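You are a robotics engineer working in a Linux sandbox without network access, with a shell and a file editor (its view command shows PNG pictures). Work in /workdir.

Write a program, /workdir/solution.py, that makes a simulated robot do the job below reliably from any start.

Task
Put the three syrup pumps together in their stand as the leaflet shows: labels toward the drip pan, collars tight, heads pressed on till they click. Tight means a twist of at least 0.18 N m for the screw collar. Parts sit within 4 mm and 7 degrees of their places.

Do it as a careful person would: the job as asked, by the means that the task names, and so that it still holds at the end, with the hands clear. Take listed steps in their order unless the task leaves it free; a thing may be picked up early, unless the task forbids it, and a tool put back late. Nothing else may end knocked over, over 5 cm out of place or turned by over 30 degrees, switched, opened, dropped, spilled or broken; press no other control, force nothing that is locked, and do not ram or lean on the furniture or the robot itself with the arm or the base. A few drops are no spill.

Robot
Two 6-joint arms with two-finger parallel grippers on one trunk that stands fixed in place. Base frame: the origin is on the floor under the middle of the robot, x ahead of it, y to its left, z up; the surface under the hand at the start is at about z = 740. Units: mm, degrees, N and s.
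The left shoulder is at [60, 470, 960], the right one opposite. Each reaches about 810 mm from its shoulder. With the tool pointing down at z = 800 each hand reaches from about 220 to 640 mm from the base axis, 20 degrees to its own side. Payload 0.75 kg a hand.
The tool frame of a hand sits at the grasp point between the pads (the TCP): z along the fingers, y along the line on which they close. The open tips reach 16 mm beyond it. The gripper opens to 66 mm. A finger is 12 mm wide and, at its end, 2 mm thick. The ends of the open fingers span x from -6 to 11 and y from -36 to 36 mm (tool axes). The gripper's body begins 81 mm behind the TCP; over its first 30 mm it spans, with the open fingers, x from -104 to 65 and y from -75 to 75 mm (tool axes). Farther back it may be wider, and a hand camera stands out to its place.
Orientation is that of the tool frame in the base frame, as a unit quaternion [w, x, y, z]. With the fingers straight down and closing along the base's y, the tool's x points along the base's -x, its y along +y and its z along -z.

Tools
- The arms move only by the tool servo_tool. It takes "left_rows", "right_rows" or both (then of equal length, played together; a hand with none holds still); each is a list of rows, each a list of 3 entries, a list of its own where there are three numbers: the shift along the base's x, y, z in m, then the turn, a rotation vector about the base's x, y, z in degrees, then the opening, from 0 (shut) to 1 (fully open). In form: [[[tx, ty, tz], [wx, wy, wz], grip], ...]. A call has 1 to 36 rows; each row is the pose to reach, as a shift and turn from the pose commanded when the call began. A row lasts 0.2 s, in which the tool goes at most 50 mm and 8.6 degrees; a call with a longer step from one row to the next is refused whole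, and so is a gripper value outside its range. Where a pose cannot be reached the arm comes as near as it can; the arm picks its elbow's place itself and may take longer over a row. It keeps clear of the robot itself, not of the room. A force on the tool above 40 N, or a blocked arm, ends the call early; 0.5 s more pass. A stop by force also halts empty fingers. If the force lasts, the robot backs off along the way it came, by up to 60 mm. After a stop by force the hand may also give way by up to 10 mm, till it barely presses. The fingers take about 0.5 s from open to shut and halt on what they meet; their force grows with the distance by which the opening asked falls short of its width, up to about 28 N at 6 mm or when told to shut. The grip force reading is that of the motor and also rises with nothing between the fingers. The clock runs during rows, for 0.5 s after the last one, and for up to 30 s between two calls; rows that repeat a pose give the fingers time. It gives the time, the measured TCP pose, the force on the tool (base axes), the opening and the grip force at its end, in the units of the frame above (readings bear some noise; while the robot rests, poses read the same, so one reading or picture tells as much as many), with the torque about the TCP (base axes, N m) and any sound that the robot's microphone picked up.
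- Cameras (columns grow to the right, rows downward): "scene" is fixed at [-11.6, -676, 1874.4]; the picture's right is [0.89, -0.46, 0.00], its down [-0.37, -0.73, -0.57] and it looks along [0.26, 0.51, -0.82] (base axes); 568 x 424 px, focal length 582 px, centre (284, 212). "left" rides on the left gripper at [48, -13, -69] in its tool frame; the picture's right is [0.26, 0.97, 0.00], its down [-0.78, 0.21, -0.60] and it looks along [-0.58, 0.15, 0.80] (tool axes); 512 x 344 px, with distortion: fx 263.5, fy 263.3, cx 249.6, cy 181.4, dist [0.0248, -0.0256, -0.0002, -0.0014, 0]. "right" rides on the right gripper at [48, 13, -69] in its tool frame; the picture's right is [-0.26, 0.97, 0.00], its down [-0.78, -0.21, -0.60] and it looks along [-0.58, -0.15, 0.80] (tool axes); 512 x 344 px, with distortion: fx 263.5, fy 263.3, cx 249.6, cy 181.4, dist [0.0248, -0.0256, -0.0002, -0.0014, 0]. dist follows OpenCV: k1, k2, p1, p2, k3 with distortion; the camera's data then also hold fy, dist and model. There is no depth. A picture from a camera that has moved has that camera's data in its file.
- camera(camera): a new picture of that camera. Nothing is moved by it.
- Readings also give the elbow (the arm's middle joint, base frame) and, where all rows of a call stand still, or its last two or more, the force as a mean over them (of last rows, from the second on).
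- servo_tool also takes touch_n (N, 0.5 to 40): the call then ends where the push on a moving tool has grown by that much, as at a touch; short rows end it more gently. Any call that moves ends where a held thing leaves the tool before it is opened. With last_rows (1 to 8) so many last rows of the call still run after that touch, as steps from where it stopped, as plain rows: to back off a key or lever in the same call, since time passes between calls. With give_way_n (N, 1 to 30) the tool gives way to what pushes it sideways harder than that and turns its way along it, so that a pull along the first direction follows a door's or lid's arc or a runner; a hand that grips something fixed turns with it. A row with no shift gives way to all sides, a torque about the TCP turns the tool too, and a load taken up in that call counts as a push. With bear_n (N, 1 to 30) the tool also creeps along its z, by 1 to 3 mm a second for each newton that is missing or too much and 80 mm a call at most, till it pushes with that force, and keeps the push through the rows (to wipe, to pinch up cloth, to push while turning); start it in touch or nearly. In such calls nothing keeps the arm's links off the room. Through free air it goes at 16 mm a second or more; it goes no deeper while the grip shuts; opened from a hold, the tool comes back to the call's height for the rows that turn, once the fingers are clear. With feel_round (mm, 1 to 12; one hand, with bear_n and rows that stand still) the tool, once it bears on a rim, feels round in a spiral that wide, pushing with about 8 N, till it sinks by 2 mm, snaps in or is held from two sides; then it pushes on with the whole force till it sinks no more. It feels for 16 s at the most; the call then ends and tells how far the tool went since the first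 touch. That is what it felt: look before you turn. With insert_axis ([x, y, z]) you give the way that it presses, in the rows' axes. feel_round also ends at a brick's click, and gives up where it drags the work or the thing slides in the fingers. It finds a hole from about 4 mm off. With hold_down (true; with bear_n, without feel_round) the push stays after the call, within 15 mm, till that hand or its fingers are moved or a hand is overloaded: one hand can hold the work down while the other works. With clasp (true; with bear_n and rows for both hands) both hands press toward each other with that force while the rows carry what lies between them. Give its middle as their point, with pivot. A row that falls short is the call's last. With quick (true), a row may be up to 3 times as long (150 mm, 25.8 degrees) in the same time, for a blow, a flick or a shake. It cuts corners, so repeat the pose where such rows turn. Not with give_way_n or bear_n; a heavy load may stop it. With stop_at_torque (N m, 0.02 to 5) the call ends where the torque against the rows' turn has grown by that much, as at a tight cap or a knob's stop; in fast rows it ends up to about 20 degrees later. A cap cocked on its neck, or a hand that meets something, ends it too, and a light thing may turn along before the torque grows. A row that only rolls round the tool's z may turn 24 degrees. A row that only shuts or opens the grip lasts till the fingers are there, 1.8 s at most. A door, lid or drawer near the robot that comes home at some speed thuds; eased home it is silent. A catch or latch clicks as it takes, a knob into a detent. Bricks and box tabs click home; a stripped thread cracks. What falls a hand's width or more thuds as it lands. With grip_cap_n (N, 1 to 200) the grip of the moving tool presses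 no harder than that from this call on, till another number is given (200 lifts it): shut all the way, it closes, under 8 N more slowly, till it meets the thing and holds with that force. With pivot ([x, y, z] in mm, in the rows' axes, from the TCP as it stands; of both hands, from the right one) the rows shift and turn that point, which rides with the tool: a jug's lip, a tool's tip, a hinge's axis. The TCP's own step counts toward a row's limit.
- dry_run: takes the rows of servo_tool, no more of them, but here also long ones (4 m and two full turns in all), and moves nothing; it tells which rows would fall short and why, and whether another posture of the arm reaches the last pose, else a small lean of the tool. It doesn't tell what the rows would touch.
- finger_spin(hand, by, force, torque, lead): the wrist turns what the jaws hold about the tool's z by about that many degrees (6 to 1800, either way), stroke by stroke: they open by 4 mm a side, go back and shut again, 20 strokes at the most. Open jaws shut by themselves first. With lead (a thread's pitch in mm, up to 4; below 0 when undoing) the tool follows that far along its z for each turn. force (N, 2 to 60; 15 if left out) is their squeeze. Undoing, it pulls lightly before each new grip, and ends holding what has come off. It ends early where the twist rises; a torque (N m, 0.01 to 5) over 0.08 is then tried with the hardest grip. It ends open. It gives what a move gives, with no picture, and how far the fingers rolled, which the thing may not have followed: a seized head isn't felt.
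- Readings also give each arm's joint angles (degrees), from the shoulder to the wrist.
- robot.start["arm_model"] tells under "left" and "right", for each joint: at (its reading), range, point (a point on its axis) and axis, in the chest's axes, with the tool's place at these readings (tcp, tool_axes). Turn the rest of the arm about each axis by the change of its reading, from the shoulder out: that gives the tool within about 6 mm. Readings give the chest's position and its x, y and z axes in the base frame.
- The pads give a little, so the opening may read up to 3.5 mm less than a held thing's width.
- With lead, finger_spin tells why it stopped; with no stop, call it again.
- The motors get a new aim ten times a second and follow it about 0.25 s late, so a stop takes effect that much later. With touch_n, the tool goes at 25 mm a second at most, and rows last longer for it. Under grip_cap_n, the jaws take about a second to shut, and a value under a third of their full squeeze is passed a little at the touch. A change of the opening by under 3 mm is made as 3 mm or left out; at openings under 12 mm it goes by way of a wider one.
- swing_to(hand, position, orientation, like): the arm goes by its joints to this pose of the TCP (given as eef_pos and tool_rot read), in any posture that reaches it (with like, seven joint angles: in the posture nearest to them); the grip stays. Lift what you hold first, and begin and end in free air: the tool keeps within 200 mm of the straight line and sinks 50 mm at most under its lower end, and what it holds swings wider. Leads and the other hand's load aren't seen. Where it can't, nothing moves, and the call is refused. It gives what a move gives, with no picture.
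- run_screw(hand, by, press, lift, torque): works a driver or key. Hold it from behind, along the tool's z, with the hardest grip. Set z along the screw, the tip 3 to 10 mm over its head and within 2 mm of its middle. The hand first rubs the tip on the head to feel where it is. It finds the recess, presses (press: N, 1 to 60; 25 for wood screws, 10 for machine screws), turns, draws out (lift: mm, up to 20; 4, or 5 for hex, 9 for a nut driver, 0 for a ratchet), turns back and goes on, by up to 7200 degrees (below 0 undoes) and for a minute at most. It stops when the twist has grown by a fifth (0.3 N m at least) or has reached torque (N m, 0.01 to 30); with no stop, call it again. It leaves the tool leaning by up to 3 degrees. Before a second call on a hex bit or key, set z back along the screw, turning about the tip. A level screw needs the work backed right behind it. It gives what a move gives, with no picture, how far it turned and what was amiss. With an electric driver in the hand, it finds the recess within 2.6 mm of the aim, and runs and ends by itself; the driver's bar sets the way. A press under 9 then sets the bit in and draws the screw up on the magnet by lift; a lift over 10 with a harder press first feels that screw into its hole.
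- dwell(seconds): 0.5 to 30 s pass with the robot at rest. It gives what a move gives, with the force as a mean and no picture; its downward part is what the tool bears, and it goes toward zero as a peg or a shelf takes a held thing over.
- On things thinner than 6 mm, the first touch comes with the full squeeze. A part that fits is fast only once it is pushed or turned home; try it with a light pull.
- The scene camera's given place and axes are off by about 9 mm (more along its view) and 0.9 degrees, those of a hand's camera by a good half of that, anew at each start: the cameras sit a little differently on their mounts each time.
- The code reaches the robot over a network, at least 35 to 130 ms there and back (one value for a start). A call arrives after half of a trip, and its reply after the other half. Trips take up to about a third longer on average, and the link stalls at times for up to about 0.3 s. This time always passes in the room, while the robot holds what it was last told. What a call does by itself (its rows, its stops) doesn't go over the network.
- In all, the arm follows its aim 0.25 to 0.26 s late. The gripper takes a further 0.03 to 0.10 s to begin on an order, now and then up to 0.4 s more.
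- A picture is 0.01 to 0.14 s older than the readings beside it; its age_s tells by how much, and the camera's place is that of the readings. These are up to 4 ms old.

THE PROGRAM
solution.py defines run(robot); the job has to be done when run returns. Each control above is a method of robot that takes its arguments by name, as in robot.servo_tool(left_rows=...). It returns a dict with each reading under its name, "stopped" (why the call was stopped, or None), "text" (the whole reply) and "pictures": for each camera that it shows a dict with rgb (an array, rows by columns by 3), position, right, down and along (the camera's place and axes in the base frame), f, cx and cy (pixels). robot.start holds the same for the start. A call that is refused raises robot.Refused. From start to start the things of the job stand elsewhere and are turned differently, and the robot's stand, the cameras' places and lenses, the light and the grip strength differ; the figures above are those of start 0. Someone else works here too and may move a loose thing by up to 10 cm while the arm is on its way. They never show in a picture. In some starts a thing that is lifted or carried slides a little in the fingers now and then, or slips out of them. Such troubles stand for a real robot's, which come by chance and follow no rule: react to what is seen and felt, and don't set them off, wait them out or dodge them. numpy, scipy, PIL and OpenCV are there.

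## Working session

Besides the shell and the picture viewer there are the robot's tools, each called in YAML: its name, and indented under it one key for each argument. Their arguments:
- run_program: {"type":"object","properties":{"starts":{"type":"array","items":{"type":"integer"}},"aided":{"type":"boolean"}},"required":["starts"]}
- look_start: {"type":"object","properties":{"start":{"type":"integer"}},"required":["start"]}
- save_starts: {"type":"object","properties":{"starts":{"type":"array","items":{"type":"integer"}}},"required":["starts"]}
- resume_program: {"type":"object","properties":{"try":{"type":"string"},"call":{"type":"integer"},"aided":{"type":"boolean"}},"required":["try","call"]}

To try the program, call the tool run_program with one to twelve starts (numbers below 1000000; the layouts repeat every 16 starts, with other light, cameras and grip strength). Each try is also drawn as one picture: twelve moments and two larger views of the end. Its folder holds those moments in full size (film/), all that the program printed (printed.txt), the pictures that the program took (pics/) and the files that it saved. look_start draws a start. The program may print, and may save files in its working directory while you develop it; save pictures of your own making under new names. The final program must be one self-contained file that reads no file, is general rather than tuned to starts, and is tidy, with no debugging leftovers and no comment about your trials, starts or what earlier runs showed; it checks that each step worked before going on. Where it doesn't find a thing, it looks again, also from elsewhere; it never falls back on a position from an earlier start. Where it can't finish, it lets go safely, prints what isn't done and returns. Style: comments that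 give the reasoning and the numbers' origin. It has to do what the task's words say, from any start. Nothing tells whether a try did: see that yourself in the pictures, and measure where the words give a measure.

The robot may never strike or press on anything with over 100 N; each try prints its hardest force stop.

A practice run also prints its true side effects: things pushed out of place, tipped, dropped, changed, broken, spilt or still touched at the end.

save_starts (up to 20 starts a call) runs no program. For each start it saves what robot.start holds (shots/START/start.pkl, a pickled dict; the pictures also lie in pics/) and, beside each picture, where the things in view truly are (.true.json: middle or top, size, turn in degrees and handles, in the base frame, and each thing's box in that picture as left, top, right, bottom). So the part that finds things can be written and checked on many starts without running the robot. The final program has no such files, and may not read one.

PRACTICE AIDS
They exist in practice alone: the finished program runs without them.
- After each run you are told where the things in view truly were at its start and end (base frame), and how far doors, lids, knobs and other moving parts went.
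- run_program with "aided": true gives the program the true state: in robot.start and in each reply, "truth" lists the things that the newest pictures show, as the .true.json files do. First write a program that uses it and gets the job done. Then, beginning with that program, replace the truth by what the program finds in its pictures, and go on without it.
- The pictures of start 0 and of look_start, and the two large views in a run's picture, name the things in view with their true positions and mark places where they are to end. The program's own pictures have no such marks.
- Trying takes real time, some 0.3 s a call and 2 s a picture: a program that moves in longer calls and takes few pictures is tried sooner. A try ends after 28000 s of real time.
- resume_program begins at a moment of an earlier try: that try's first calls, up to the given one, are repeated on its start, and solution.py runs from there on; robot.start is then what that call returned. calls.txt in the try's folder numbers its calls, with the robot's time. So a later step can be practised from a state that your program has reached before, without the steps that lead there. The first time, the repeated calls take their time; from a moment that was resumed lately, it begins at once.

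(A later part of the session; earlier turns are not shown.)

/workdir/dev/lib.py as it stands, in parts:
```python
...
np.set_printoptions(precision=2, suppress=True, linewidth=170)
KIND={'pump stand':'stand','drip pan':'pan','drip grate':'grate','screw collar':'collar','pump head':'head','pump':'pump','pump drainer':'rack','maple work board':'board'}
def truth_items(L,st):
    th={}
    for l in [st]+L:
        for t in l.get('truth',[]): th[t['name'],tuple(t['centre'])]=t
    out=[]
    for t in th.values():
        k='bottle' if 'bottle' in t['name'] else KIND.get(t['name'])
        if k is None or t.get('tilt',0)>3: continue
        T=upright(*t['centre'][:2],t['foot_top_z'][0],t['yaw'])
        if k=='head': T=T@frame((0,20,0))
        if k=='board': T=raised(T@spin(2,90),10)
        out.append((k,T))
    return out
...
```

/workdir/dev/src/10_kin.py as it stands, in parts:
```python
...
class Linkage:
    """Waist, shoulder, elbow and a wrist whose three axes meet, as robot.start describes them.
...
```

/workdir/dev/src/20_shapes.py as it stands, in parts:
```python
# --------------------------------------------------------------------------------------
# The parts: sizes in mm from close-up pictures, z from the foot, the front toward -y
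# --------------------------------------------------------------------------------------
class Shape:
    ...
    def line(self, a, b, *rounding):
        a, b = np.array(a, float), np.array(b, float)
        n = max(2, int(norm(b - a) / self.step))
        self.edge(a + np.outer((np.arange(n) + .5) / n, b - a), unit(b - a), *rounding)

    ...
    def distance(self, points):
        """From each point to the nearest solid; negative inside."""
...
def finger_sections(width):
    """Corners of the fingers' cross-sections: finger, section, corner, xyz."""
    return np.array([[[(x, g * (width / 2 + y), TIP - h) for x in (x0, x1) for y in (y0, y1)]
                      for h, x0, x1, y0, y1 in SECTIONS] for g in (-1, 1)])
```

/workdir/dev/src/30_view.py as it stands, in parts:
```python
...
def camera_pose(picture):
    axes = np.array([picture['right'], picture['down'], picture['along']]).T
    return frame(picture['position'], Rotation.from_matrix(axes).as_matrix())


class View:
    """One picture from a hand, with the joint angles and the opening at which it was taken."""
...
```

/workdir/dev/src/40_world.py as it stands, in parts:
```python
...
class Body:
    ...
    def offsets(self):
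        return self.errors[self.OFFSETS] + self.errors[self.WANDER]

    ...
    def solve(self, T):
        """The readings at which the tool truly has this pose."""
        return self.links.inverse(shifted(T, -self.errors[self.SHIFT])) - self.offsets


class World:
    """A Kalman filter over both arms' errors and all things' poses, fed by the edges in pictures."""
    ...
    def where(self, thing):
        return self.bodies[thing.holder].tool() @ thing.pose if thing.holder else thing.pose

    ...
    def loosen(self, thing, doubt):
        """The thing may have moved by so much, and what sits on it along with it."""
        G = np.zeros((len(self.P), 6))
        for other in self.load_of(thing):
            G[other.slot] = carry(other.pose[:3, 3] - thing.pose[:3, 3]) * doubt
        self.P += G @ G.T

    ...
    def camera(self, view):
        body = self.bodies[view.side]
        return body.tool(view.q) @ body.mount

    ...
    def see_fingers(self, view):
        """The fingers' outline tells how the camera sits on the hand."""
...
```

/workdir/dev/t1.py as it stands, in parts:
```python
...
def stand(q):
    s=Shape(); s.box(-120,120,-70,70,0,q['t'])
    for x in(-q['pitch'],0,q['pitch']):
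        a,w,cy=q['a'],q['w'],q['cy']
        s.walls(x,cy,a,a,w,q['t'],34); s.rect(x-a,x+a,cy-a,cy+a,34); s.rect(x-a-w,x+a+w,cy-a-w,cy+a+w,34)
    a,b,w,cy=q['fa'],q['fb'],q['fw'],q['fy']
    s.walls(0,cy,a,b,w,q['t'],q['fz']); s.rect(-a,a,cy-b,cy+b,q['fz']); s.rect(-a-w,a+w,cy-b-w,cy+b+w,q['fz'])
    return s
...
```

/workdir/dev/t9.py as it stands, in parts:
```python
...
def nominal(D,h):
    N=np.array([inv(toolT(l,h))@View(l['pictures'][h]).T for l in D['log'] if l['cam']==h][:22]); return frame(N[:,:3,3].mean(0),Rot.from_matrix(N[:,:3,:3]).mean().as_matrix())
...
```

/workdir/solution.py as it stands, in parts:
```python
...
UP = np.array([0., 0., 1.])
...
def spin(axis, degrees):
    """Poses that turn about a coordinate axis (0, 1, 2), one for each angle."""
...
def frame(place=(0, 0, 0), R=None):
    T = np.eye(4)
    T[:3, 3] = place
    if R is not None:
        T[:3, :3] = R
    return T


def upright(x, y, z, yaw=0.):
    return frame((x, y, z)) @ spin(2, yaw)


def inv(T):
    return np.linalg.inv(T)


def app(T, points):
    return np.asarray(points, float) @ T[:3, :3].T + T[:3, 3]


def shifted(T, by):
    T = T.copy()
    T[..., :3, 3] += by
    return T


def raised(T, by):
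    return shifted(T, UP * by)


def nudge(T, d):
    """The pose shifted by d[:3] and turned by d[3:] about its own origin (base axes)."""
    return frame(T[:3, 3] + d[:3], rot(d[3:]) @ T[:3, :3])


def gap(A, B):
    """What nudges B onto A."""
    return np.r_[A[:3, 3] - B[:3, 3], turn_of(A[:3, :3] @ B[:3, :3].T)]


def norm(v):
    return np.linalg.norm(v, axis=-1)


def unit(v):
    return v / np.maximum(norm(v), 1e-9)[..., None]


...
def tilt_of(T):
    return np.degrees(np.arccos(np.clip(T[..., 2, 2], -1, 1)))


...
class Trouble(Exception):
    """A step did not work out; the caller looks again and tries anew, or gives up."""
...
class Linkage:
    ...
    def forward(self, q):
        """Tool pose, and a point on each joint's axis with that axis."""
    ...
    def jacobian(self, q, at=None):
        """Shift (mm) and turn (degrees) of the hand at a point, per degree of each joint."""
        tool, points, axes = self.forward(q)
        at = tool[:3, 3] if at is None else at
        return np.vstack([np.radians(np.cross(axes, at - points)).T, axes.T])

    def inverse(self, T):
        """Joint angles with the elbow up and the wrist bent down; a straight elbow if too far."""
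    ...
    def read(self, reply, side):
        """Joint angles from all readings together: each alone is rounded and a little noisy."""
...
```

View /workdir/dev/v.png

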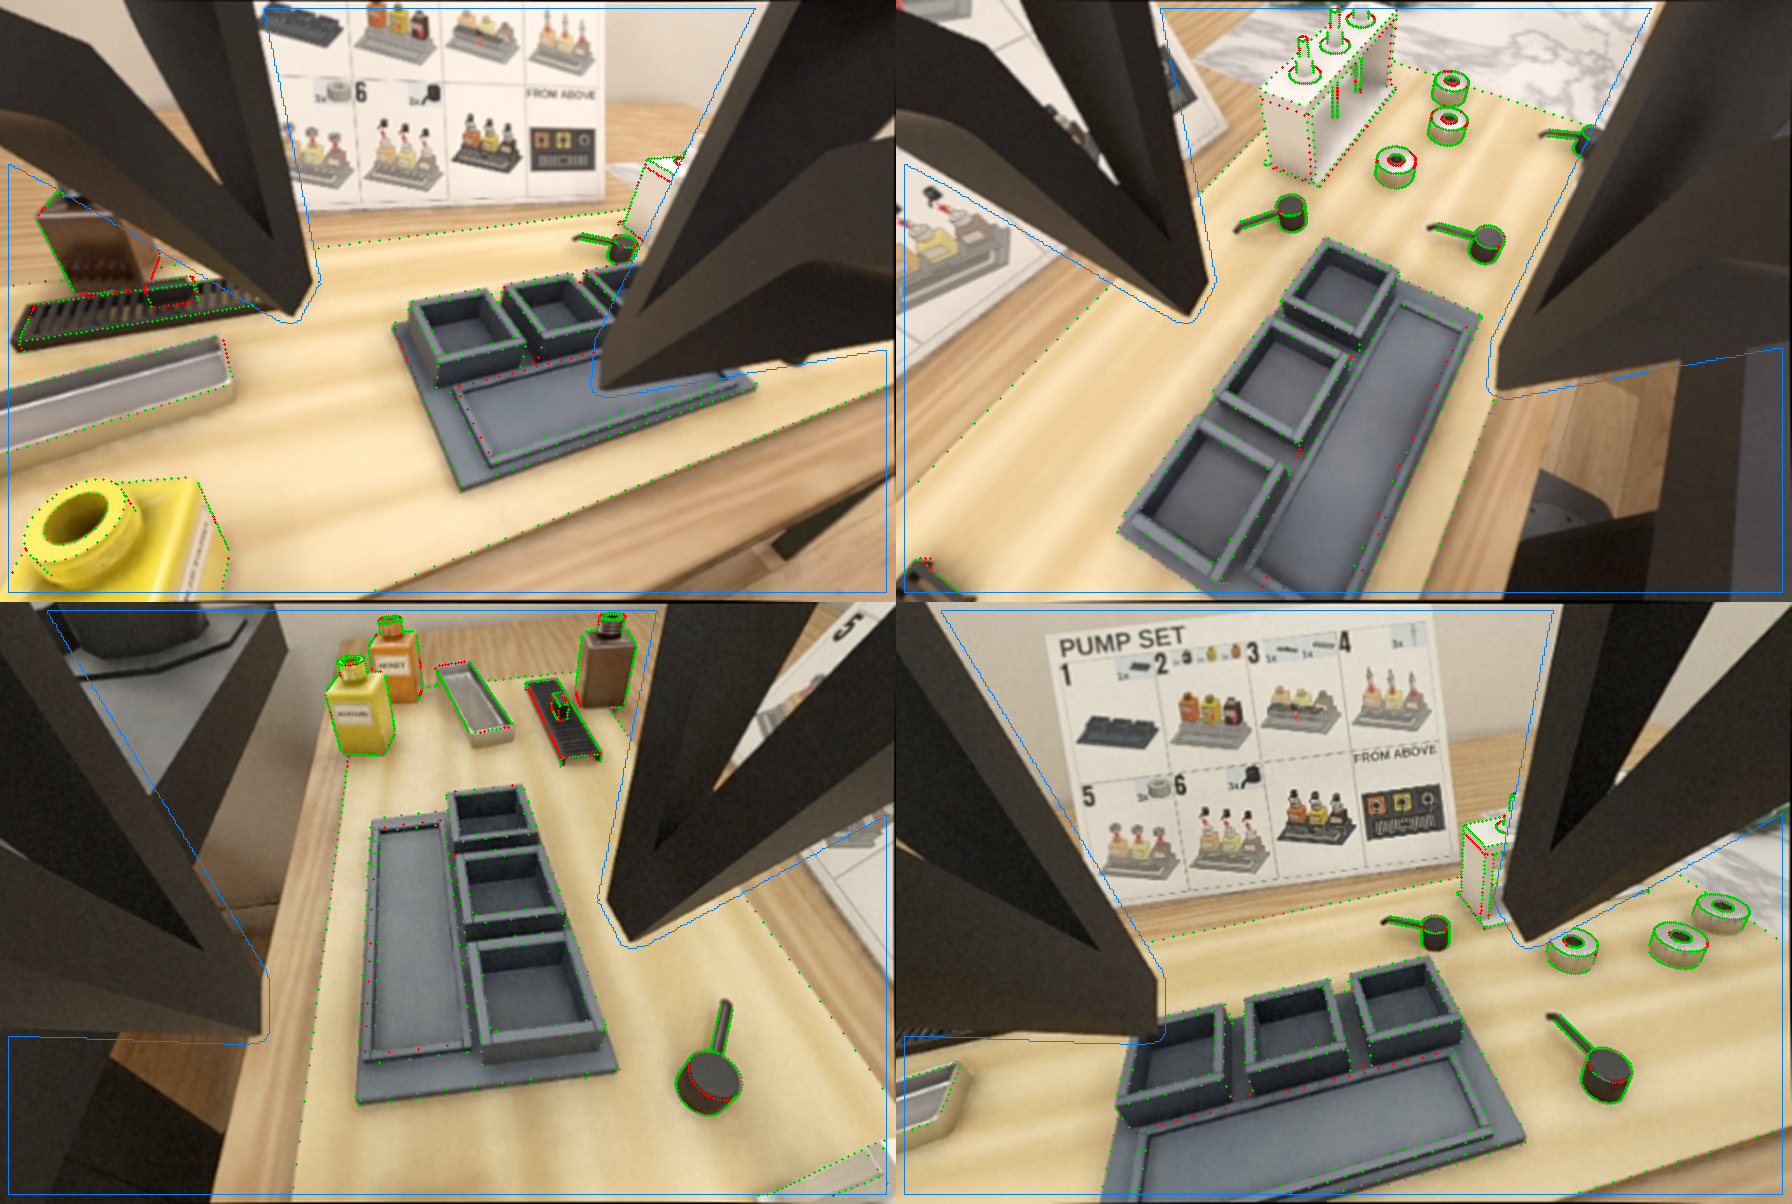

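```bash
cd /workdir; cat > dev/src/50_arm.py <<'E'


# --------------------------------------------------------------------------------------
# Moving a soft arm to within a fraction of a millimetre
# --------------------------------------------------------------------------------------
OPEN = 66.


class Slipped(Trouble):
    """The held thing has left the fingers."""


class Arm:
    """Aims each joint past its target by what sag and friction will take away again."""
    STIFFNESS = np.radians([200, 285, 227, 60, 60, 20])     # N m per degree

    def __init__(self, robot, body):
        self.robot, self.body, self.side, self.links = robot, body, body.side, body.links
        self.aim = body.q.copy()            # the commanded pose, as joint angles
        self.bias = -self.sag(body.q)       # the part of the lag that no model explains
        self.way = np.zeros(6)              # how each joint last moved
        self.opening = OPEN
        self.held = None
        self.take(robot.start)

    def take(self, reply):
        self.body.q = self.links.read(reply, self.side)
        self.width = reply[self.side + '_gripper_width']
        self.reply = reply

    def stretch(self, q):
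        a, b = self.links.lengths[:2] * np.sin(np.radians([q[1] + self.links.crook, q[1] + q[2]]))
        return (a + b - 450) / 100

    def sag(self, q):
        return np.array([0, -.58, .1, 0, 0, 0]) * self.stretch(q)

    def friction(self, q):
        """Half of each joint's dead band, taken a little small so that a reversal never overshoots."""
        return .85 * np.array([.27, .77 + .16 * self.stretch(q), .3, .15, .08, .3])

    def follow(self, path, force=0., **options):
        """Run through joint angles, one to a row, and end pushing down with a force."""
        aims, last = [self.aim], self.body.q
        for i, q in enumerate(path):
            moving = np.abs(q - last) > .06
            self.way, last = np.where(moving, np.sign(q - last), self.way), np.where(moving, q, last)
            push = np.degrees(self.links.jacobian(q)[2]) * -1e-3 * np.ravel(force)[min(i, np.size(force) - 1)]
            aim = q + self.bias + self.sag(q) + self.friction(q) * self.way + push / self.STIFFNESS
            step = gap(self.links.forward(aim)[0], self.links.forward(aims[-1])[0])
            parts = int(max(norm(step[:3]) / 42, norm(step[3:]) / 7.5)) + 1     # a row's limits: 50 mm, 8.6 degrees
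            aims += list(np.linspace(aims[-1], aim, parts + 1)[1:])
        for i in range(1, len(aims), 36):
            self.send(aims[i:i + 36], **options)

    def send(self, aims, **options):
        here = self.links.forward(self.aim)[0]
        steps = [gap(self.links.forward(aim)[0], here) for aim in aims]
        rows = [[(d[:3] / 1000).tolist(), d[3:].tolist(), self.opening / OPEN] for d in steps]
        self.take(self.robot.servo_tool(**{self.side + '_rows': rows}, **options))
        self.aim = aims[-1]
        stopped = self.reply['stopped']
        if stopped:
            self.resume('measured one' in stopped)
            raise Trouble(stopped)

    def resume(self, at_rest=False):
        """After a stop or one of the robot's own routines, the command is near where the arm is."""
        q = self.body.q
        self.aim, self.way = q + (0 if at_rest else self.bias + self.sag(q)), np.zeros(6)

    def set_fingers(self, opening, **options):
        self.opening = min(opening, OPEN)
        self.send([self.aim], **options)

    def pose(self):
        return self.body.tool()

    def glide(self, goal, pace=6., learn=True, **options):
        """A straight move at `pace` mm a row, slowing at the end so that the joints do not swing on."""
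        start = self.pose()
        d = gap(goal, start)
        rows = int(max(norm(d[:3]) / pace, norm(d[3:]) / 3)) + 1
        shares = np.sin(np.linspace(0, np.pi / 2, rows + rows // 2 + 1)[1:])
        path = self.body.solve(np.array([nudge(start, d * share) for share in shares]))
        self.follow(path, **options)
        if learn:
            self.learn(path[-1])

    def learn(self, wanted):
        # Each call ends about 0.5 mm astray by chance, so a small miss is only half believed.
        miss = wanted - self.body.q
        self.bias += np.clip(miss, -2, 2) * np.where(np.abs(miss) > .35, .9, .55)

    def miss(self, goal, point=(0, 0, 0)):
        """How far a point of the hand is from where it should be, and the turn that is missing."""
        here = self.pose()
        return np.r_[app(goal, point) - app(here, point), gap(goal, here)[3:]]

    def settle(self, goal, within=1., point=(0, 0, 0), calls=8):
        """Correct until the hand is within so many mm sideways; height and turn matter less."""
        for _ in range(calls):
            miss = self.miss(goal, point)
            if norm(miss[:2]) < within and abs(miss[2]) < 1.6 * within and norm(miss[3:]) < .9 * within:
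                return True
            self.glide(goal)
        return False
E
cat > dev/src/60_plan.py <<'E'


# --------------------------------------------------------------------------------------
# Planning: what the arms reach, what the hands would touch, where to grip
# --------------------------------------------------------------------------------------
def lattice(*axes):
    return np.stack(np.meshgrid(*axes, indexing='ij'), -1).reshape(-1, len(axes))


def hand_balls(width):
    """The hand as balls (x, y, z, radius) in the tool frame."""
    corners = finger_sections(width)
    fingers = [a + (b - a) * share for finger in corners for a, b in zip(finger, finger[1:]) for share in (0, .5)]
    fingers = np.vstack([np.vstack([c, (c[:2] + c[2:]) / 2]) for c in fingers])
    palm = lattice(np.linspace(-92, 53, 7), np.linspace(-63, 63, 6), [-95])
    rest = [[57, 15, -81, 19], [57, -15, -81, 19], [0, 0, -150, 55], [-70, 0, -135, 40], [0, 0, -200, 50]]
    return np.vstack([np.pad(fingers, ((0, 0), (0, 1))), np.c_[palm, np.full(len(palm), 15)], rest])


def thing_balls(shape):
    """A thing as points on its outside."""
    points = [lattice(*(np.linspace(a, b, int((b - a) / 25) + 2) for a, b in box.T)) for box in shape.boxes]
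    for r, z0, z1 in shape.cylinders:
        rim = spin(2, np.arange(6) * 60)[:, :3, 0] * r
        points += [rim + UP * z for z in np.linspace(z0, z1, int((z1 - z0) / 20) + 2)]
    return np.pad(np.vstack(points), ((0, 0), (0, 1)))


def room(poses, balls, obstacles, far=40.):
    """For each pose of the balls, the least distance to the obstacles or the table, up to `far`."""
    points = np.einsum('nij,bj->nbi', poses[:, :3, :3], balls[:, :3]) + poses[:, None, :3, 3]
    radii = np.broadcast_to(balls[:, 3], points.shape[:2])
    least = np.minimum(points[..., 2] - radii - TABLE, far)
    for shape, pose in obstacles:
        local = (points - pose[:3, 3]) @ pose[:3, :3]
        near = np.maximum(shape.low - local, local - shape.high).max(-1) - radii < far
        if near.any():
            least[near] = np.minimum(least[near], shape.distance(local[near]) - radii[near])
    return least.min(1)


def strain(body, poses):
    """How awkward the arm is at each pose: about 0 at ease, infinite out of range.

    A nearly straight elbow or wrist turns the joints' friction into large errors of the hand.
    """
    q = body.solve(poses)
    bend = np.minimum(q[..., 2], q[..., 2] + body.offsets[2]) - body.links.crook
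    inside = ((q > body.links.range[:, 0] + 7) & (q < body.links.range[:, 1] - 7)).all(-1)
    inside &= (bend > 17) & (q[..., 2] < 160) & (q[..., 4] > 17) & (np.abs(q[..., 3]) < 100)
    cost = (np.maximum(55 - bend, 0) / 25) ** 2 + (np.maximum(40 - q[..., 4], 0) / 20) ** 2 + (q[..., 3] / 70) ** 2
    return np.where(inside, cost + (q[..., 5] / 200) ** 2, np.inf)


class Grips:
    """Ways to hold a thing: the tool's pose in its frame, the width gripped, the opening beforehand."""
    PAD = (3., 0., 8.)      # the middle of the pads' lower ends, in the tool frame

    def __init__(self, spots, tilts=(0, 10, 20, 28, 36, 44, -12)):
        rows = [(upright(x, y, z, yaw) @ spin(1, 180 - tilt) @ frame(np.negative(self.PAD)), width, slack, cost)
                for x, y, z, yaws, width, slack, cost in spots for yaw in yaws for tilt in tilts]
        self.poses, self.widths, slack, self.costs = (np.array(column) for column in zip(*rows))
        self.openings = np.minimum(self.widths + slack, OPEN)


AROUND = np.arange(0, 360, 15)
GRIPS = {
    'bottle': Grips([(0, 0, 81, AROUND, 26, 18, 0)]),
    # Round the whole pan the rear finger would meet the bottles, so it is pinched by a wall.
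    'pan': Grips([(x, y, 13, (0, 180), 1.5, 16, abs(x) / 40) for x in (-35, 0, 35) for y in (-23.3, 23.3)]),
    'grate': Grips([(0, 0, 22, (0, 180), 10, 16, 0), (0, 0, 22, (90, 270), 30, 16, .5)]),
    'pump': Grips([(0, 0, 88, AROUND, 13.4, 16, 0)]),
    'collar': Grips([(0, 0, 11, AROUND, 36, 16, 0)]),
    # The fingers keep 55 degrees or more away from the spout.
    'head': Grips([(0, 0, 13, [a + b for a in (90, 270) for b in range(-35, 36, 14)], 24.6, 16, 0)]),
}
E
cat > dev/src/70_job.py <<'E'


# --------------------------------------------------------------------------------------
# Looking, picking and placing
# --------------------------------------------------------------------------------------
class Hands:
    def __init__(self, robot):
        self.robot = robot
        self.world = World(robot.start)
        self.arms = {side: Arm(robot, body) for side, body in self.world.bodies.items()}

    def obstacles(self, but=()):
        return [(t.shape, t.pose) for t in self.world.things if not t.holder and t not in but]

    def balls(self, arm):
        """The hand and what it holds."""
        balls = hand_balls(max(arm.width, arm.opening))
        if arm.held:
            load = thing_balls(arm.held.shape)
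            balls = np.vstack([balls, np.c_[app(arm.held.pose, load[:, :3]), load[:, 3]]])
        return balls

    def lifted(self, arm, pose, by):
        """Joint angles for a pose raised by so much, drawn in toward the shoulder if that is too far."""
        pose = raised(pose, by)
        wrist = app(pose, -UP * arm.links.lengths[2]) - arm.links.shoulder
        level = np.sqrt(max(590 ** 2 - wrist[2] ** 2, 1))
        return arm.body.solve(shifted(pose, np.r_[wrist[:2] * min(level / norm(wrist[:2]) - 1, 0), 0]))

    def travel(self, arm, goal, floor=0.):
        """Up, across and down again, no higher than it takes to pass everything by 20 mm."""
        for other in self.arms.values():
            if other is not arm:
                self.park(other)
        arm.parked = False
        self.go(arm, goal, floor)

    def go(self, arm, goal, floor=0.):
        start, balls, obstacles = arm.pose(), self.balls(arm), self.obstacles()
        ends = room(np.array([start, goal]), balls, obstacles)
        low = min(start[2, 3], goal[2, 3])
        for level in np.arange(low, 1150, 20):
            rises = np.maximum(max(level, floor) - np.array([start[2, 3], goal[2, 3]]), 0)
            across = np.linspace(self.lifted(arm, start, rises[0]), self.lifted(arm, goal, rises[1]), 25)
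            gaps = room(np.array([arm.body.tool(q) for q in across]), balls, obstacles)
            if gaps.min() >= (20 if norm(goal[:3, 3] - start[:3, 3]) > 40 else min(20, ends.min() - 1)):
                break
        way = [arm.body.q] + [self.lifted(arm, start, h) for h in np.linspace(0, rises[0], 6)[1:]] + list(across)
        way += [self.lifted(arm, goal, h) for h in np.linspace(rises[1], 0, 6)[1:]]
        way = np.array(way)
        poses = np.array([arm.links.forward(q)[0] for q in way])
        steps = np.array([gap(a, b) for a, b in zip(poses[1:], poses)])
        clock = np.r_[0, np.cumsum(np.maximum(norm(steps[:, :3]) / 22, norm(steps[:, 3:]) / 4.5) + 1e-6)]
        ticks = clock[-1] * (1 - np.cos(np.linspace(0, np.pi, int(clock[-1]) + 4)[1:])) / 2
        arm.follow(np.array([np.interp(ticks, clock, joint) for joint in way.T]).T)
        arm.learn(way[-1])

    def park(self, arm):
        """Out to its own side, high above everything."""
        if not getattr(arm, 'parked', False):
            out = np.sign(arm.links.shoulder[1])
            self.go(arm, upright(330, out * 470, 1030) @ spin(1, 180))
            arm.parked = True

    def snap(self, arm):
        picture = self.robot.camera(camera=arm.side)['pictures'][arm.side]
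        q = arm.links.inverse(camera_pose(picture) @ inv(arm.body.nominal))
        return View(picture, arm.side, q, arm.width)

    def look(self, arm):
        view = self.snap(arm)
        return self.world.see(view)

    def vantage(self, arm, target, distance, earlier=(), floor=0.):
        """A pose from which the camera sees a point clear of the fingers, unlike the earlier ones."""
        yaw, tilt, roll = lattice(np.arange(0, 360, 15), [-12, 0, 15, 30, 42], [-15, 0, 15]).T
        poses = spin(2, yaw) @ spin(1, 180 - tilt) @ spin(0, roll)
        eye = poses @ arm.body.mount
        sight = eye[:, :3, :3] @ unit(np.array([0, -.22, 1]))
        poses[:, :3, 3] = target - sight * distance - eye[:, :3, 3]
        cost = .5 * strain(arm.body, poses) + (tilt_of(poses) - 180) ** 2 / 50 ** 2
        cost += norm(arm.body.solve(poses) - arm.body.q) / 200
        cost[poses[:, 2, 3] < floor] = np.inf
        for before in earlier:
            cost += 3 * np.exp(-(norm(sight - before) / .45) ** 2)
        order = np.argsort(cost)[:np.isfinite(cost).sum()]
        clear = order[room(poses[order], self.balls(arm), self.obstacles()) > 22] if len(order) else order
        return (poses[clear[0]], sight[clear[0]]) if len(clear) else (None, None)

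    def usable(self, arm, grips, pose, rise, but):
        """The cost of each grip with the thing at a pose, coming down onto it from `rise` above."""
        tools = pose @ grips.poses
        cost = strain(arm.body, tools) + .5 * strain(arm.body, raised(tools, rise))
        cost += ((180 - tilt_of(tools)) / 35) ** 2
        obstacles = self.obstacles(but)
        for opening in np.unique(grips.openings):
            some = np.isfinite(cost) & (grips.openings == opening)
            if some.any():
                gaps = np.min([room(raised(tools[some], h), hand_balls(opening), obstacles, 15) for h in (0, 20)], 0)
                cost[some] += np.where(gaps > 1, np.exp(-gaps / 3) * 3, np.inf)
        return cost

    def plan(self, thing, goals, rise):
        """The cheapest arm, grip and goal to take a thing to one of some poses."""
        grips, best = GRIPS[thing.kind], (np.inf, None, None, None)
        for arm in self.arms.values():
            taking = self.usable(arm, grips, thing.pose, 45, [thing]) + grips.costs
            for i, goal in enumerate(goals if np.isfinite(taking).any() else []):
                cost = taking + 1.5 * self.usable(arm, grips, goal, rise, [thing])
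                if cost.min() < best[0]:
                    best = cost.min(), arm, cost.argmin(), i
        return best

    def take(self, arm, thing, grip):
        grips = GRIPS[thing.kind]
        hold = grips.poses[grip]
        arm.opening = OPEN
        self.travel(arm, raised(thing.pose @ hold, 45))
        self.world.loosen(thing, [1.5, 1.5, 0, 0, 0, 1.5])
        fits = self.look(arm)
        if thing not in fits or fits[thing].share < World.FOUND:
            raise Trouble('not there')
        arm.opening = grips.openings[grip]
        arm.glide(raised(thing.pose @ hold, 22))
        arm.settle(raised(thing.pose @ hold, 22), 1.5)
        self.look(arm)
        arm.glide(raised(thing.pose @ hold, 4))
        arm.glide(thing.pose @ hold)
        arm.settle(thing.pose @ hold, .8)
        before = arm.pose()
        arm.set_fingers(0)
        print('  width', arm.width, grips.widths[grip], gap(arm.pose(), before).round(1))
        in_hand = inv(arm.pose()) @ thing.pose
        in_hand[1, 3] = inv(hold)[1, 3]
        self.world.put(thing, in_hand, [1, .4, 1, 1.5, 2, 2], arm.side)
        arm.held, thing.base = thing, None
        return in_hand

    def release(self, arm, base=None, opening=None):
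        thing = arm.held
        pose = self.world.where(thing)
        arm.set_fingers(opening or arm.width + 14)
        self.world.put(thing, pose, [1.5, 1.5, 2, 2, 2, 2])
        arm.held, thing.base = None, base

    def insert(self, arm, base, seat, gate, within=.5, past=5.):
        """Bring the held thing down to its seat on a base; `gate` mm above that it has to be in line."""
        thing, world = arm.held, self.world

        def tool(height, aside=(0, 0)):
            return base.pose @ seat @ frame((*aside, height)) @ inv(thing.pose)

        def height():
            return (inv(base.pose @ seat) @ world.where(thing))[2, 3]

        self.travel(arm, tool(gate + 22))
        world.loosen(base, [1, 1, 0, 0, 0, .5])
        world.loosen(thing, [1.5, .3, 1.5, 1, 3, 3])
        self.look(arm)
        for aside in [(0, 0), (0, 0), (1, 0), (-1, 0), (0, 1), (0, -1)]:
            arm.glide(tool(gate + 7, aside))
            arm.glide(tool(gate + 4, aside))
            self.look(arm)
            ok = arm.settle(tool(gate + 2.5, aside), within, thing.pose[:3, 3])
            m0 = arm.miss(tool(gate + 2.5, aside), thing.pose[:3, 3])
            arm.glide(tool(gate - past, aside), 2., learn=False)
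            print('  try', aside, ok, m0.round(1), arm.miss(tool(gate - past, aside), thing.pose[:3, 3]).round(1), 'h', height().round(1), arm.reply[arm.side + '_force'])
            if height() < gate - past / 2:
                break
        else:
            raise Trouble('no way in')
        return tool, height
E
cat > dev/src/90_dev.py <<'E'
import pickle, time as _time
np.set_printoptions(precision=2, suppress=True, linewidth=170)
KIND={'pump stand':'stand','drip pan':'pan','drip grate':'grate','screw collar':'collar','pump head':'head','pump':'pump','pump drainer':'rack','maple work board':'board'}
class Recorder:
    """dev: counts calls, keeps replies"""
    def __init__(s,robot): s._r=robot; s.start=robot.start; s.Refused=robot.Refused; s.n=0; s.truth=[robot.start.get('truth',[])]; s.calls=[]
    def __getattr__(s,name):
        f=getattr(s._r,name)
        def call(**k):
            r=f(**k); s.n+=1
            if name=='camera': s.truth.append(r.get('truth',[]))
            else:
                s.calls.append((s.n,name,{a:b for a,b in k.items() if 'rows' not in a},{a:b for a,b in r.items() if a not in('pictures','truth')}))
            return r
        return call
LOG=[]; SENT=[]; REC=[None]
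def snapshot(w):
    return dict(P=w.P.astype(np.float32),bodies={h:dict(errors=b.errors.copy(),q=b.q.copy(),seen_at=b.seen_at.copy(),nominal=b.nominal.copy()) for h,b in w.bodies.items()},
        things=[dict(kind=t.kind,name=t.name,pose=t.pose.copy(),holder=t.holder,base=w.things.index(t.base) if t.base else None) for t in w.things])
_see=World.see
def see(w,view,*a,**k):
    s=snapshot(w); f=_see(w,view,*a,**k)
    LOG.append(dict(n=getattr(view,'n',0),world=s,side=view.side,q=view.q,width=view.width,K=view.K,png=cv2.imencode('.png',view.rgb)[1],truth=getattr(view,'truth',None),shares={w.things.index(t):float(x.share) for t,x in f.items()}))
    return f
World.see=see
_snap=Hands.snap
def snap(s,arm):
    v=_snap(s,arm); v.n=s.robot.n; v.truth=s.robot.truth[-1]; return v
Hands.snap=snap
_send=Arm.send
def send(s,aims,**k):
    try: _send(s,aims,**k)
    finally: SENT.append((s.robot.n,s.side,aims[-1].copy(),s.body.q.copy(),s.width,s.reply[s.side+'_force'],s.reply[s.side+'_moment'],s.reply['stopped']))
Arm.send=send
def save_log(rec):
    st={k:v for k,v in rec.start.items()}
    pickle.dump(dict(views=LOG,sent=SENT,calls=rec.calls,start=st),open('log.pkl','wb'))
def truth_items(lists):
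    th={}
    for l in lists:
        for t in l: th[t['name'],tuple(t['centre'])]=t
    out=[]
    for t in th.values():
        k='bottle' if 'bottle' in t['name'] else KIND.get(t['name'])
        if k is None or t.get('tilt',0)>3: continue
        T=upright(*t['centre'][:2],t['foot_top_z'][0],t['yaw'])
        if k=='head': T=T@frame((0,20,0))
        if k=='board': T=raised(T@spin(2,90),10)
        out.append((k,t['name'].split()[0] if k=='bottle' else k,T))
    return out
def stub_survey(H):
    w=H.world; views=[]
    for arm in H.arms.values():
        out=np.sign(arm.links.shoulder[1]); sights=[]
        for y in (60,60,60,200,330,330):
            pose,s=H.vantage(arm,np.array([450,out*y,760]),300,sights,floor=950); sights=(sights+[s])[-2:]
            H.travel(arm,pose,950); views.append(H.snap(arm))
    for k,name,T in truth_items(H.robot.truth):
        w.add(k,T,[.5,.5,.2,.05,.05,.5] if k not in('pump','collar') else [.5,.5,.2,.5,.5,.01]).name=name
    for v in views[::3]: w.see_fingers(v)
    for v in views: w.see(v)
    for b in w.bodies.values(): print(b.errors[:15])
def dev_run(robot,job):
    import traceback
    rec=Recorder(robot)
    try: job(rec)
    except Exception: print('call',rec.n,traceback.format_exc()[-900:])
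    finally: save_log(rec); print('calls',rec.n,'cpu',round(_time.process_time()))
E
cat > dev/x1.py <<'E'
def move_in(H,thing,base,seats,gate,within=.5,past=5.,rise=40):
    cost,arm,grip,i=H.plan(thing,[base.pose@s for s in seats],gate+22)
    print('#',H.robot.n,thing.name,'plan',round(cost,2),arm and arm.side,grip,i,arm and (180-tilt_of(thing.pose@GRIPS[thing.kind].poses[grip])).round())
    if arm is None: return None
    p0=H.take(arm,thing,grip); arm.glide(raised(arm.pose(),rise),10); f=H.look(arm); print('  inhand',gap(thing.pose,p0),f[thing].share if thing in f else None)
    return (arm,)+H.insert(arm,base,seats[i],gate,within,past)
def seat(H,arm,base,tool,height,hs):
    for h in hs:
        arm.glide(tool(h),3.,learn=False); print('  down',h,height().round(1),arm.miss(tool(h)).round(1),arm.reply[arm.side+'_force'],arm.reply['text'][-80:] if 'click' in arm.reply['text'] else '')
def leave(H,arm,base,up=40):
    t=arm.held; H.release(arm,base); arm.glide(raised(arm.pose(),up),8); arm.opening=OPEN; arm.glide(raised(arm.pose(),10)); f=H.look(arm)
    print('  left',gap(inv(base.pose)@t.pose,np.eye(4)),f[t].share if t in f else None)
def job(robot):
    H=Hands(robot); w=H.world; stub_survey(H); stand=w.all('stand')[0]
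    B={t.name:t for t in w.all('bottle')}; B=[B[n] for n in('honey','mustard','molasses')]
    order=sorted(range(3),key=lambda i:app(stand.pose,(*POCKETS[i],0))[1])
    for i in order:
        r=move_in(H,B[i],stand,[frame((*POCKETS[i],FLOOR))],RIM-FLOOR)
        if r: arm,tool,height=r; seat(H,arm,stand,tool,height,(8,2,-2,-4)); leave(H,arm,stand)
    pan=w.all('pan')[0]; grate=w.all('grate')[0]
    r=move_in(H,pan,stand,[upright(*PAN_PLACE,FLOOR,a) for a in(0,180)],3,.8)
    if r:
        arm,tool,height=r; seat(H,arm,stand,tool,height,(-4,)); leave(H,arm,stand)
        r=move_in(H,grate,pan,[upright(0,0,1,a) for a in(0,180)],19,1.)
        if r: arm,tool,height=r; seat(H,arm,pan,tool,height,(5,0,-3)); leave(H,arm,pan)
    for i,p in zip(order[::-1],w.all('pump')):
        r=move_in(H,p,B[i],[upright(0,0,NECK-FLANGE,a) for a in range(0,360,30)],FLANGE,1.2,12,rise=88)
        if r: arm,tool,height=r; seat(H,arm,B[i],tool,height,(30,22,14,6,0,-3)); leave(H,arm,B[i]); print('#',robot.n)
def run(robot): dev_run(robot,job)
E
cat > dev/build.sh <<'E'
#!/bin/bash
cd /workdir; cat dev/src/[0-9]*.py "$@" > solution.py; python -c "compile(open('solution.py').read(),'s','exec')"
E
chmod +x dev/build.sh; dev/build.sh dev/x1.py
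```

```text
(no output)
```

run_program:
  starts: [7]
  aided: true

```text
start 7: the program ran to its end; ended at 207 s after 135 calls; force stops 0; side effects: pump bottle1 is still touched; picture: runs/010_start7/film.png
truly, at the start (base frame, mm): pump stand middle [433.0, -8.0, 767.0], turned 135.0 degrees; honey bottle middle [297.0, 410.0, 795.0], turned -89.0 degrees; pump middle [528.0, -196.0, 812.0], turned -89.0 degrees; mustard bottle middle [338.0, 277.0, 795.0], turned -150.0 degrees; pump middle [529.0, -246.0, 812.0], turned -89.0 degrees; molasses bottle middle [366.0, 365.0, 795.0], turned 101.0 degrees; pump middle [529.0, -296.0, 812.0], turned -89.0 degrees; drip pan middle [433.0, 288.0, 760.0], turned -89.0 degrees; drip grate middle [560.0, 297.0, 764.0], turned -96.0 degrees; screw collar middle [413.0, -185.0, 759.0], turned -155.0 degrees; pump head middle [338.0, -173.0, 761.0], turned -89.0 degrees; screw collar middle [379.0, -272.0, 759.0], turned -90.0 degrees; pump head middle [328.0, -226.0, 761.0], turned 93.0 degrees; screw collar middle [434.0, -350.0, 759.0], turned -134.0 degrees; pump head middle [508.0, -381.0, 761.0], turned -58.0 degrees; pump drainer middle [529.0, -246.0, 792.0], turned -89.0 degrees
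truly, at the end (base frame, mm): pump stand middle [433.0, -8.0, 767.0], turned 135.0 degrees; honey bottle middle [466.0, -84.0, 803.0], turned 136.0 degrees; pump middle [528.0, -196.0, 812.0], turned -89.0 degrees; mustard bottle middle [409.0, -24.0, 828.0], turned 135.0 degrees; pump middle [529.0, -246.0, 812.0], turned -89.0 degrees; molasses bottle middle [366.0, 365.0, 795.0], turned 101.0 degrees; pump middle [529.0, -296.0, 812.0], turned -89.0 degrees; drip pan middle [433.0, 288.0, 760.0], turned -89.0 degrees; screw collar middle [413.0, -185.0, 759.0], turned -155.0 degrees; pump head middle [338.0, -173.0, 761.0], turned -89.0 degrees; screw collar middle [379.0, -272.0, 759.0], turned -90.0 degrees; pump head middle [328.0, -226.0, 761.0], turned 93.0 degrees; screw collar middle [434.0, -350.0, 759.0], turned -134.0 degrees; pump head middle [508.0, -381.0, 761.0], turned -58.0 degrees; maple work board middle [436.0, 18.0, 745.0], turned -89.0 degrees; pump drainer middle [529.0, -246.0, 792.0], turned -89.0 degrees
[ 0.57 -0.54  1.02 -1.97  0.19 -0.08  5.07  2.05  1.24 -0.39  2.17 -7.73  0.38  0.06 -0.09]
[ 0.43  0.06  0.18 -1.87 -1.68  1.29 -5.41  2.06  0.61 -0.57  2.71 10.48 -0.04 -0.14  0.86]
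# 28 honey plan 5.0 left 81 0 36.0
  width 25.4 26 [ 0.1 -0.1 -0.3  0.   0.1 -0.1]
  inhand [-0.23  0.16 -0.09  1.73  0.22  1.28] 0.9721882
  try (0, 0) True [-0.4 -0.2 -0.3 -0.3 -0.2  0. ] [-2.5  2.6 -1.5  0.5  0.7  0.3] h 22.5 [7.4, -6.9, 4.2]
  down 8 20.8 [ -2.2   4.  -12.7   1.2   1.4   0.4] [2.7, -2.8, 8.0] 
  down 2 6.8 [-0.7  1.8 -4.8  0.6  0.7  0.5] [1.8, -0.5, 2.5] 
  down -2 5.5 [-0.4  2.1 -7.5  0.6  0.9  0.6] [-0.6, -0.1, 3.6] 
  down -4 1.5 [-0.2  1.8 -5.5  0.5  1.   0.5] [-0.4, 0.8, 2.7] 
  left [-79.31  29.86   7.65   0.05  -0.     1.92] 0.84287256
# 55 mustard plan 1.6 left 79 0 20.0
  width 25.4 26 [ 0.6  0.1 -0.3  0.  -0.1 -0.3]
  inhand [-2.29  0.11  0.22 -1.71 -1.13 -6.09] 0.9526821
  try (0, 0) False [ 2.2 -2.6  1.2 -0.6 -0.3  0.2] [ 0.2  0.5 -5.4  0.1  0.1  0.1] h 26.4 [-1.5, 1.5, 2.5]
  try (0, 0) False [-1.2 -0.6  0.5 -0.   0.1 -0.2] [-0.9  0.5 -5.   0.3  0.1 -0. ] h 26.0 [-1.8, 2.6, 4.9]
  try (1, 0) False [ 0.2 -1.4  1.5 -0.5 -0.   0.2] [-1.9  2.1 -4.7  0.6  0.1  0.1] h 25.7 [1.6, -1.9, 4.3]
  try (-1, 0) True [-0.2  0.4 -0.6  0.1  0.1 -0.1] [-0.3  1.6 -4.9  0.3  0.2  0.3] h 25.9 [1.3, 0.0, 4.8]
  try (0, 1) False [-0.   2.1 -0.1  0.4  0.  -0. ] [-0.6  1.7 -4.9  0.5  0.2 -0.1] h 25.9 [-4.4, 3.6, 3.2]
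  try (0, -1) False [ 1.2 -1.5  0.9 -0.3 -0.2  0.2] [-0.9  1.  -4.7  0.3  0.2  0.1] h 25.7 [-0.7, 1.9, 4.7]
call 135 Traceback (most recent call last):
  File "solution.py", line 1178, in dev_run
    try: job(rec)
         ~~~^^^^^
  File "solution.py", line 1198, in job
    r=move_in(H,B[i],stand,[frame((*POCKETS[i],FLOOR))],RIM-FLOOR)
  File "solution.py", line 1186, in move_in
    return (arm,)+H.insert(arm,base,seats[i],gate,within,past)
                  ~~~~~~~~^^^^^^^^^^^^^^^^^^^^^^^^^^^^^^^^^^^^
  File "solution.py", line 1111, in insert
    raise Trouble('no way in')
<run_path>.Trouble: no way in

calls 135 cpu 4
```

```bash
cd /workdir; python - <<'E'
exec(open('/workdir/dev/lib.py').read())
D=pickle.load(open('runs/010_start7/log.pkl','rb')); S=[s for s in D['sent'] if 66<=s[0]<=100]
q0=S[10][3]; print(q0); k=Linkage(D['start'],'left')
for s in S: print(s[0],'aim',s[2]-q0,'q',s[3]-q0,'xyz',(k.jacobian(q0)@(s[3]-q0))[:3],s[5])
E
```

```text
[-54.39  44.31  59.4   -3.31  57.79  15.51]
66 aim [-0.34  0.19 -4.37  1.37  3.25 -1.6 ] q [ 0.39  0.09 -3.64  0.03  4.   -0.92] xyz [ 4.95 -0.44 17.14] [-6.5, 8.0, -2.8]
68 aim [-0.71 -1.63 -0.65  1.11 -0.89 -0.68] q [ 0.08  0.21 -0.98 -0.62  0.19  0.17] xyz [ 1.27 -3.46  3.81] [6.7, -11.0, -3.2]
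69 aim [-0.77 -1.89  0.15  1.75 -1.47 -1.24] q [ 0.05 -0.11 -0.   -0.12 -0.42  0.14] xyz [ 1.09 -1.13  1.61] [8.2, -10.8, -3.0]
71 aim [-0.73 -0.26  0.22  1.82 -1.7  -1.44] q [ 0.03 -0.11  0.31  0.02 -0.8   0.11] xyz [ 1.2  -0.91  0.16] [0.4, -1.0, 1.1]
72 aim [-0.72 -0.23 -0.46  1.5  -1.49 -1.56] q [ 0.03 -0.05 -0.21 -0.   -0.21  0.05] xyz [ 1.28 -1.18  2.  ] [-5.9, 8.8, -1.5]
73 aim [-0.71 -0.23  0.17  1.46 -2.05 -1.64] q [ 0.02 -0.01 -0.14  0.   -0.72  0.07] xyz [ 2.   -2.28  1.8 ] [2.6, -1.8, 0.5]
74 aim [-0.7  -0.24  0.26  1.41 -2.03 -1.74] q [ 0.02 -0.01  0.16  0.01 -1.13 -0.52] xyz [ 2.07 -2.27  0.37] [1.5, -1.2, 0.4]
75 aim [-0.68 -0.26 -0.33  1.36 -1.49 -0.86] q [ 0.02 -0.01  0.16 -0.31 -1.13  0.08] xyz [ 1.25 -2.79  0.36] [0.3, -0.4, -0.7]
76 aim [-0.66 -0.28 -0.42  1.74 -1.09 -1.48] q [ 0.01  0.01  0.21  0.11 -1.09 -0.01] xyz [ 2.01 -1.81 -0.21] [2.9, -3.6, 0.1]
77 aim [-0.64 -0.31 -0.53  1.37 -0.72 -1.53] q [ 0.01  0.01  0.2  -0.   -0.58  0.01] xyz [ 0.71 -0.68 -0.74] [0.1, 1.1, -1.8]
78 aim [-0.62 -0.34 -0.63  1.33 -0.91 -1.59] q [0. 0. 0. 0. 0. 0.] xyz [0. 0. 0.] [-4.8, 7.0, -1.5]
79 aim [-0.6   0.1   0.5   1.21 -2.6  -1.53] q [-0.    0.02  0.32 -0.09 -1.18 -0.03] xyz [ 1.27 -2.08 -0.89] [-1.5, 1.5, 2.5]
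80 aim [-0.6  -2.2  -1.02  1.32 -0.74 -1.72] q [-0.01 -0.52 -0.2  -0.52  0.12 -0.01] xyz [-0.61 -2.07  6.67] [0.9, -2.3, -5.2]
81 aim [-0.1  -0.34 -0.34  1.98 -1.39 -1.76] q [ 0.01 -0.56 -0.1   0.02 -0.51 -0.01] xyz [ 1.94 -2.28  7.1 ] [1.1, -1.4, 0.8]
83 aim [-0.1  -0.06  0.17  1.65 -1.97 -1.81] q [ 0.02 -0.48  0.57  0.01 -1.42 -0.32] xyz [ 2.01 -2.05  3.12] [-0.1, -0.5, 0.8]
84 aim [-0.1   0.08 -0.44  1.59 -1.65 -1.18] q [ 0.07 -0.19  0.52  0.12 -0.8  -0.41] xyz [ 1.31  0.22 -0.31] [-6.8, 8.3, -1.9]
85 aim [-0.12  0.05 -0.5   1.47 -1.93 -1.  ] q [ 0.05 -0.08  0.17  0.13 -0.71 -0.41] xyz [ 1.78 -0.81  0.54] [-5.6, 8.1, -2.4]
86 aim [-0.13 -1.59  0.13  1.35 -2.26 -0.84] q [ 0.03 -0.09  0.18 -0.52 -1.31  0.47] xyz [ 1.26 -3.61  1.37] [5.3, -9.2, -2.7]
87 aim [-0.12 -1.67  0.26  1.98 -1.99 -1.87] q [ 0.07 -0.12  0.2   0.1  -1.22 -0.13] xyz [ 2.85 -2.05  1.39] [5.3, -8.1, -2.6]
88 aim [-0.14 -1.74  0.37  1.62 -1.91 -1.85] q [ 0.06 -0.12  0.43  0.12 -1.17 -0.3 ] xyz [ 2.15 -1.06 -0.1 ] [7.1, -9.8, -2.9]
89 aim [-0.16 -1.8   0.35  1.5  -1.86 -1.23] q [ 0.09 -0.19  0.43  0.08 -1.18 -0.32] xyz [ 2.38 -1.1   0.69] [6.4, -9.2, -3.4]
90 aim [-0.19 -1.82  0.34  1.4  -1.79 -1.12] q [ 0.09 -0.2   0.42  0.08 -1.18 -0.32] xyz [ 2.38 -1.11  0.76] [5.7, -7.6, -3.2]
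91 aim [-0.22  0.19  0.93  1.24 -2.94 -0.88] q [ 0.1  -0.2   0.89 -0.22 -1.9   0.06] xyz [ 1.98 -1.74 -1.28] [-1.8, 2.6, 4.9]
92 aim [-0.69 -2.34 -0.13  1.59 -1.29 -1.58] q [ 0.05 -0.39  0.21 -0.11 -0.21 -0.22] xyz [ 0.39 -0.17  3.15] [0.9, -1.4, -6.2]
93 aim [-0.71 -2.35  0.77  1.59 -2.23 -0.99] q [ 0.01 -0.58  0.31  0.15 -0.89 -0.24] xyz [ 1.94 -1.58  5.17] [6.7, -9.6, -3.0]
95 aim [-0.69 -2.39  1.54  1.12 -2.86 -0.78] q [ 0.01 -0.67  1.52 -0.49 -1.99  0.12] xyz [-0.46 -1.21 -0.02] [7.1, -10.4, -3.4]
96 aim [-0.67 -0.8   0.67  1.55 -2.36 -1.35] q [-0.01 -0.83  1.83  0.1  -2.   -0.12] xyz [ 0.06  0.58 -0.33] [-1.8, 3.1, -2.5]
97 aim [-0.65 -0.68  0.04  1.15 -1.99 -0.76] q [-0.01 -0.83  1.04 -0.2  -1.19 -0.12] xyz [-0.2  -0.74  3.75] [-5.6, 7.8, -1.0]
98 aim [-0.62 -0.56  0.59  1.16 -2.49 -0.68] q [-0.03 -0.77  0.88 -0.09 -1.72 -0.12] xyz [ 1.36 -2.58  4.67] [1.3, -1.0, 1.3]
99 aim [-0.13 -0.47  0.73  1.12 -2.28 -0.61] q [-0.03 -0.7   1.02 -0.22 -1.78  0.47] xyz [ 0.75 -2.31  3.11] [-0.9, -1.3, 1.2]
100 aim [-0.09 -0.42  0.78  1.15 -2.18 -1.52] q [ 0.01 -0.68  1.07 -0.49 -1.63  0.19] xyz [-0.06 -1.97  2.46] [0.6, 0.2, 1.1]
```

```bash
cd /workdir; cat > dev/x_n.py <<'E'
np.set_printoptions(precision=2, suppress=True, linewidth=200)
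def run(robot):
    h='right'; k=Linkage(robot.start,h)
    def go(rows): 
        r=robot.servo_tool(right_rows=[[[x/1000 for x in a],list(b),1.] for a,b in rows]); return k.read(r,h),r
    Z=(0,0,0)
    q,r=go([((10*i,-5*i,-10*i),Z) for i in range(1,7)])
    def seq(name,rows,n=14):
        nonlocal q
        Q=[q]
        for i in range(n): q,r=go(rows); Q.append(q)
        T=[k.forward(a)[0] for a in Q]; d=np.array([gap(t,T[0]) for t in T[1:]]); print(name); print(np.r_[d.T,(np.array(Q[1:])-Q[0]).T[[0,1,2]]].round(2)); return r
    seq('tiny',[((0,0,-.01),Z)])
    seq('z-.3',[((0,0,-.3),Z)])
    r=seq('z-2',[((0,0,-2),Z)]); print(r['text'])
    seq('outback',[((0,0,1),Z),(Z,Z)])
    seq('rot.1',[(Z,(0,0,.1))])
E
cat dev/src/00_base.py dev/src/10_kin.py dev/x_n.py > solution.py
```

```text
(no output)
```

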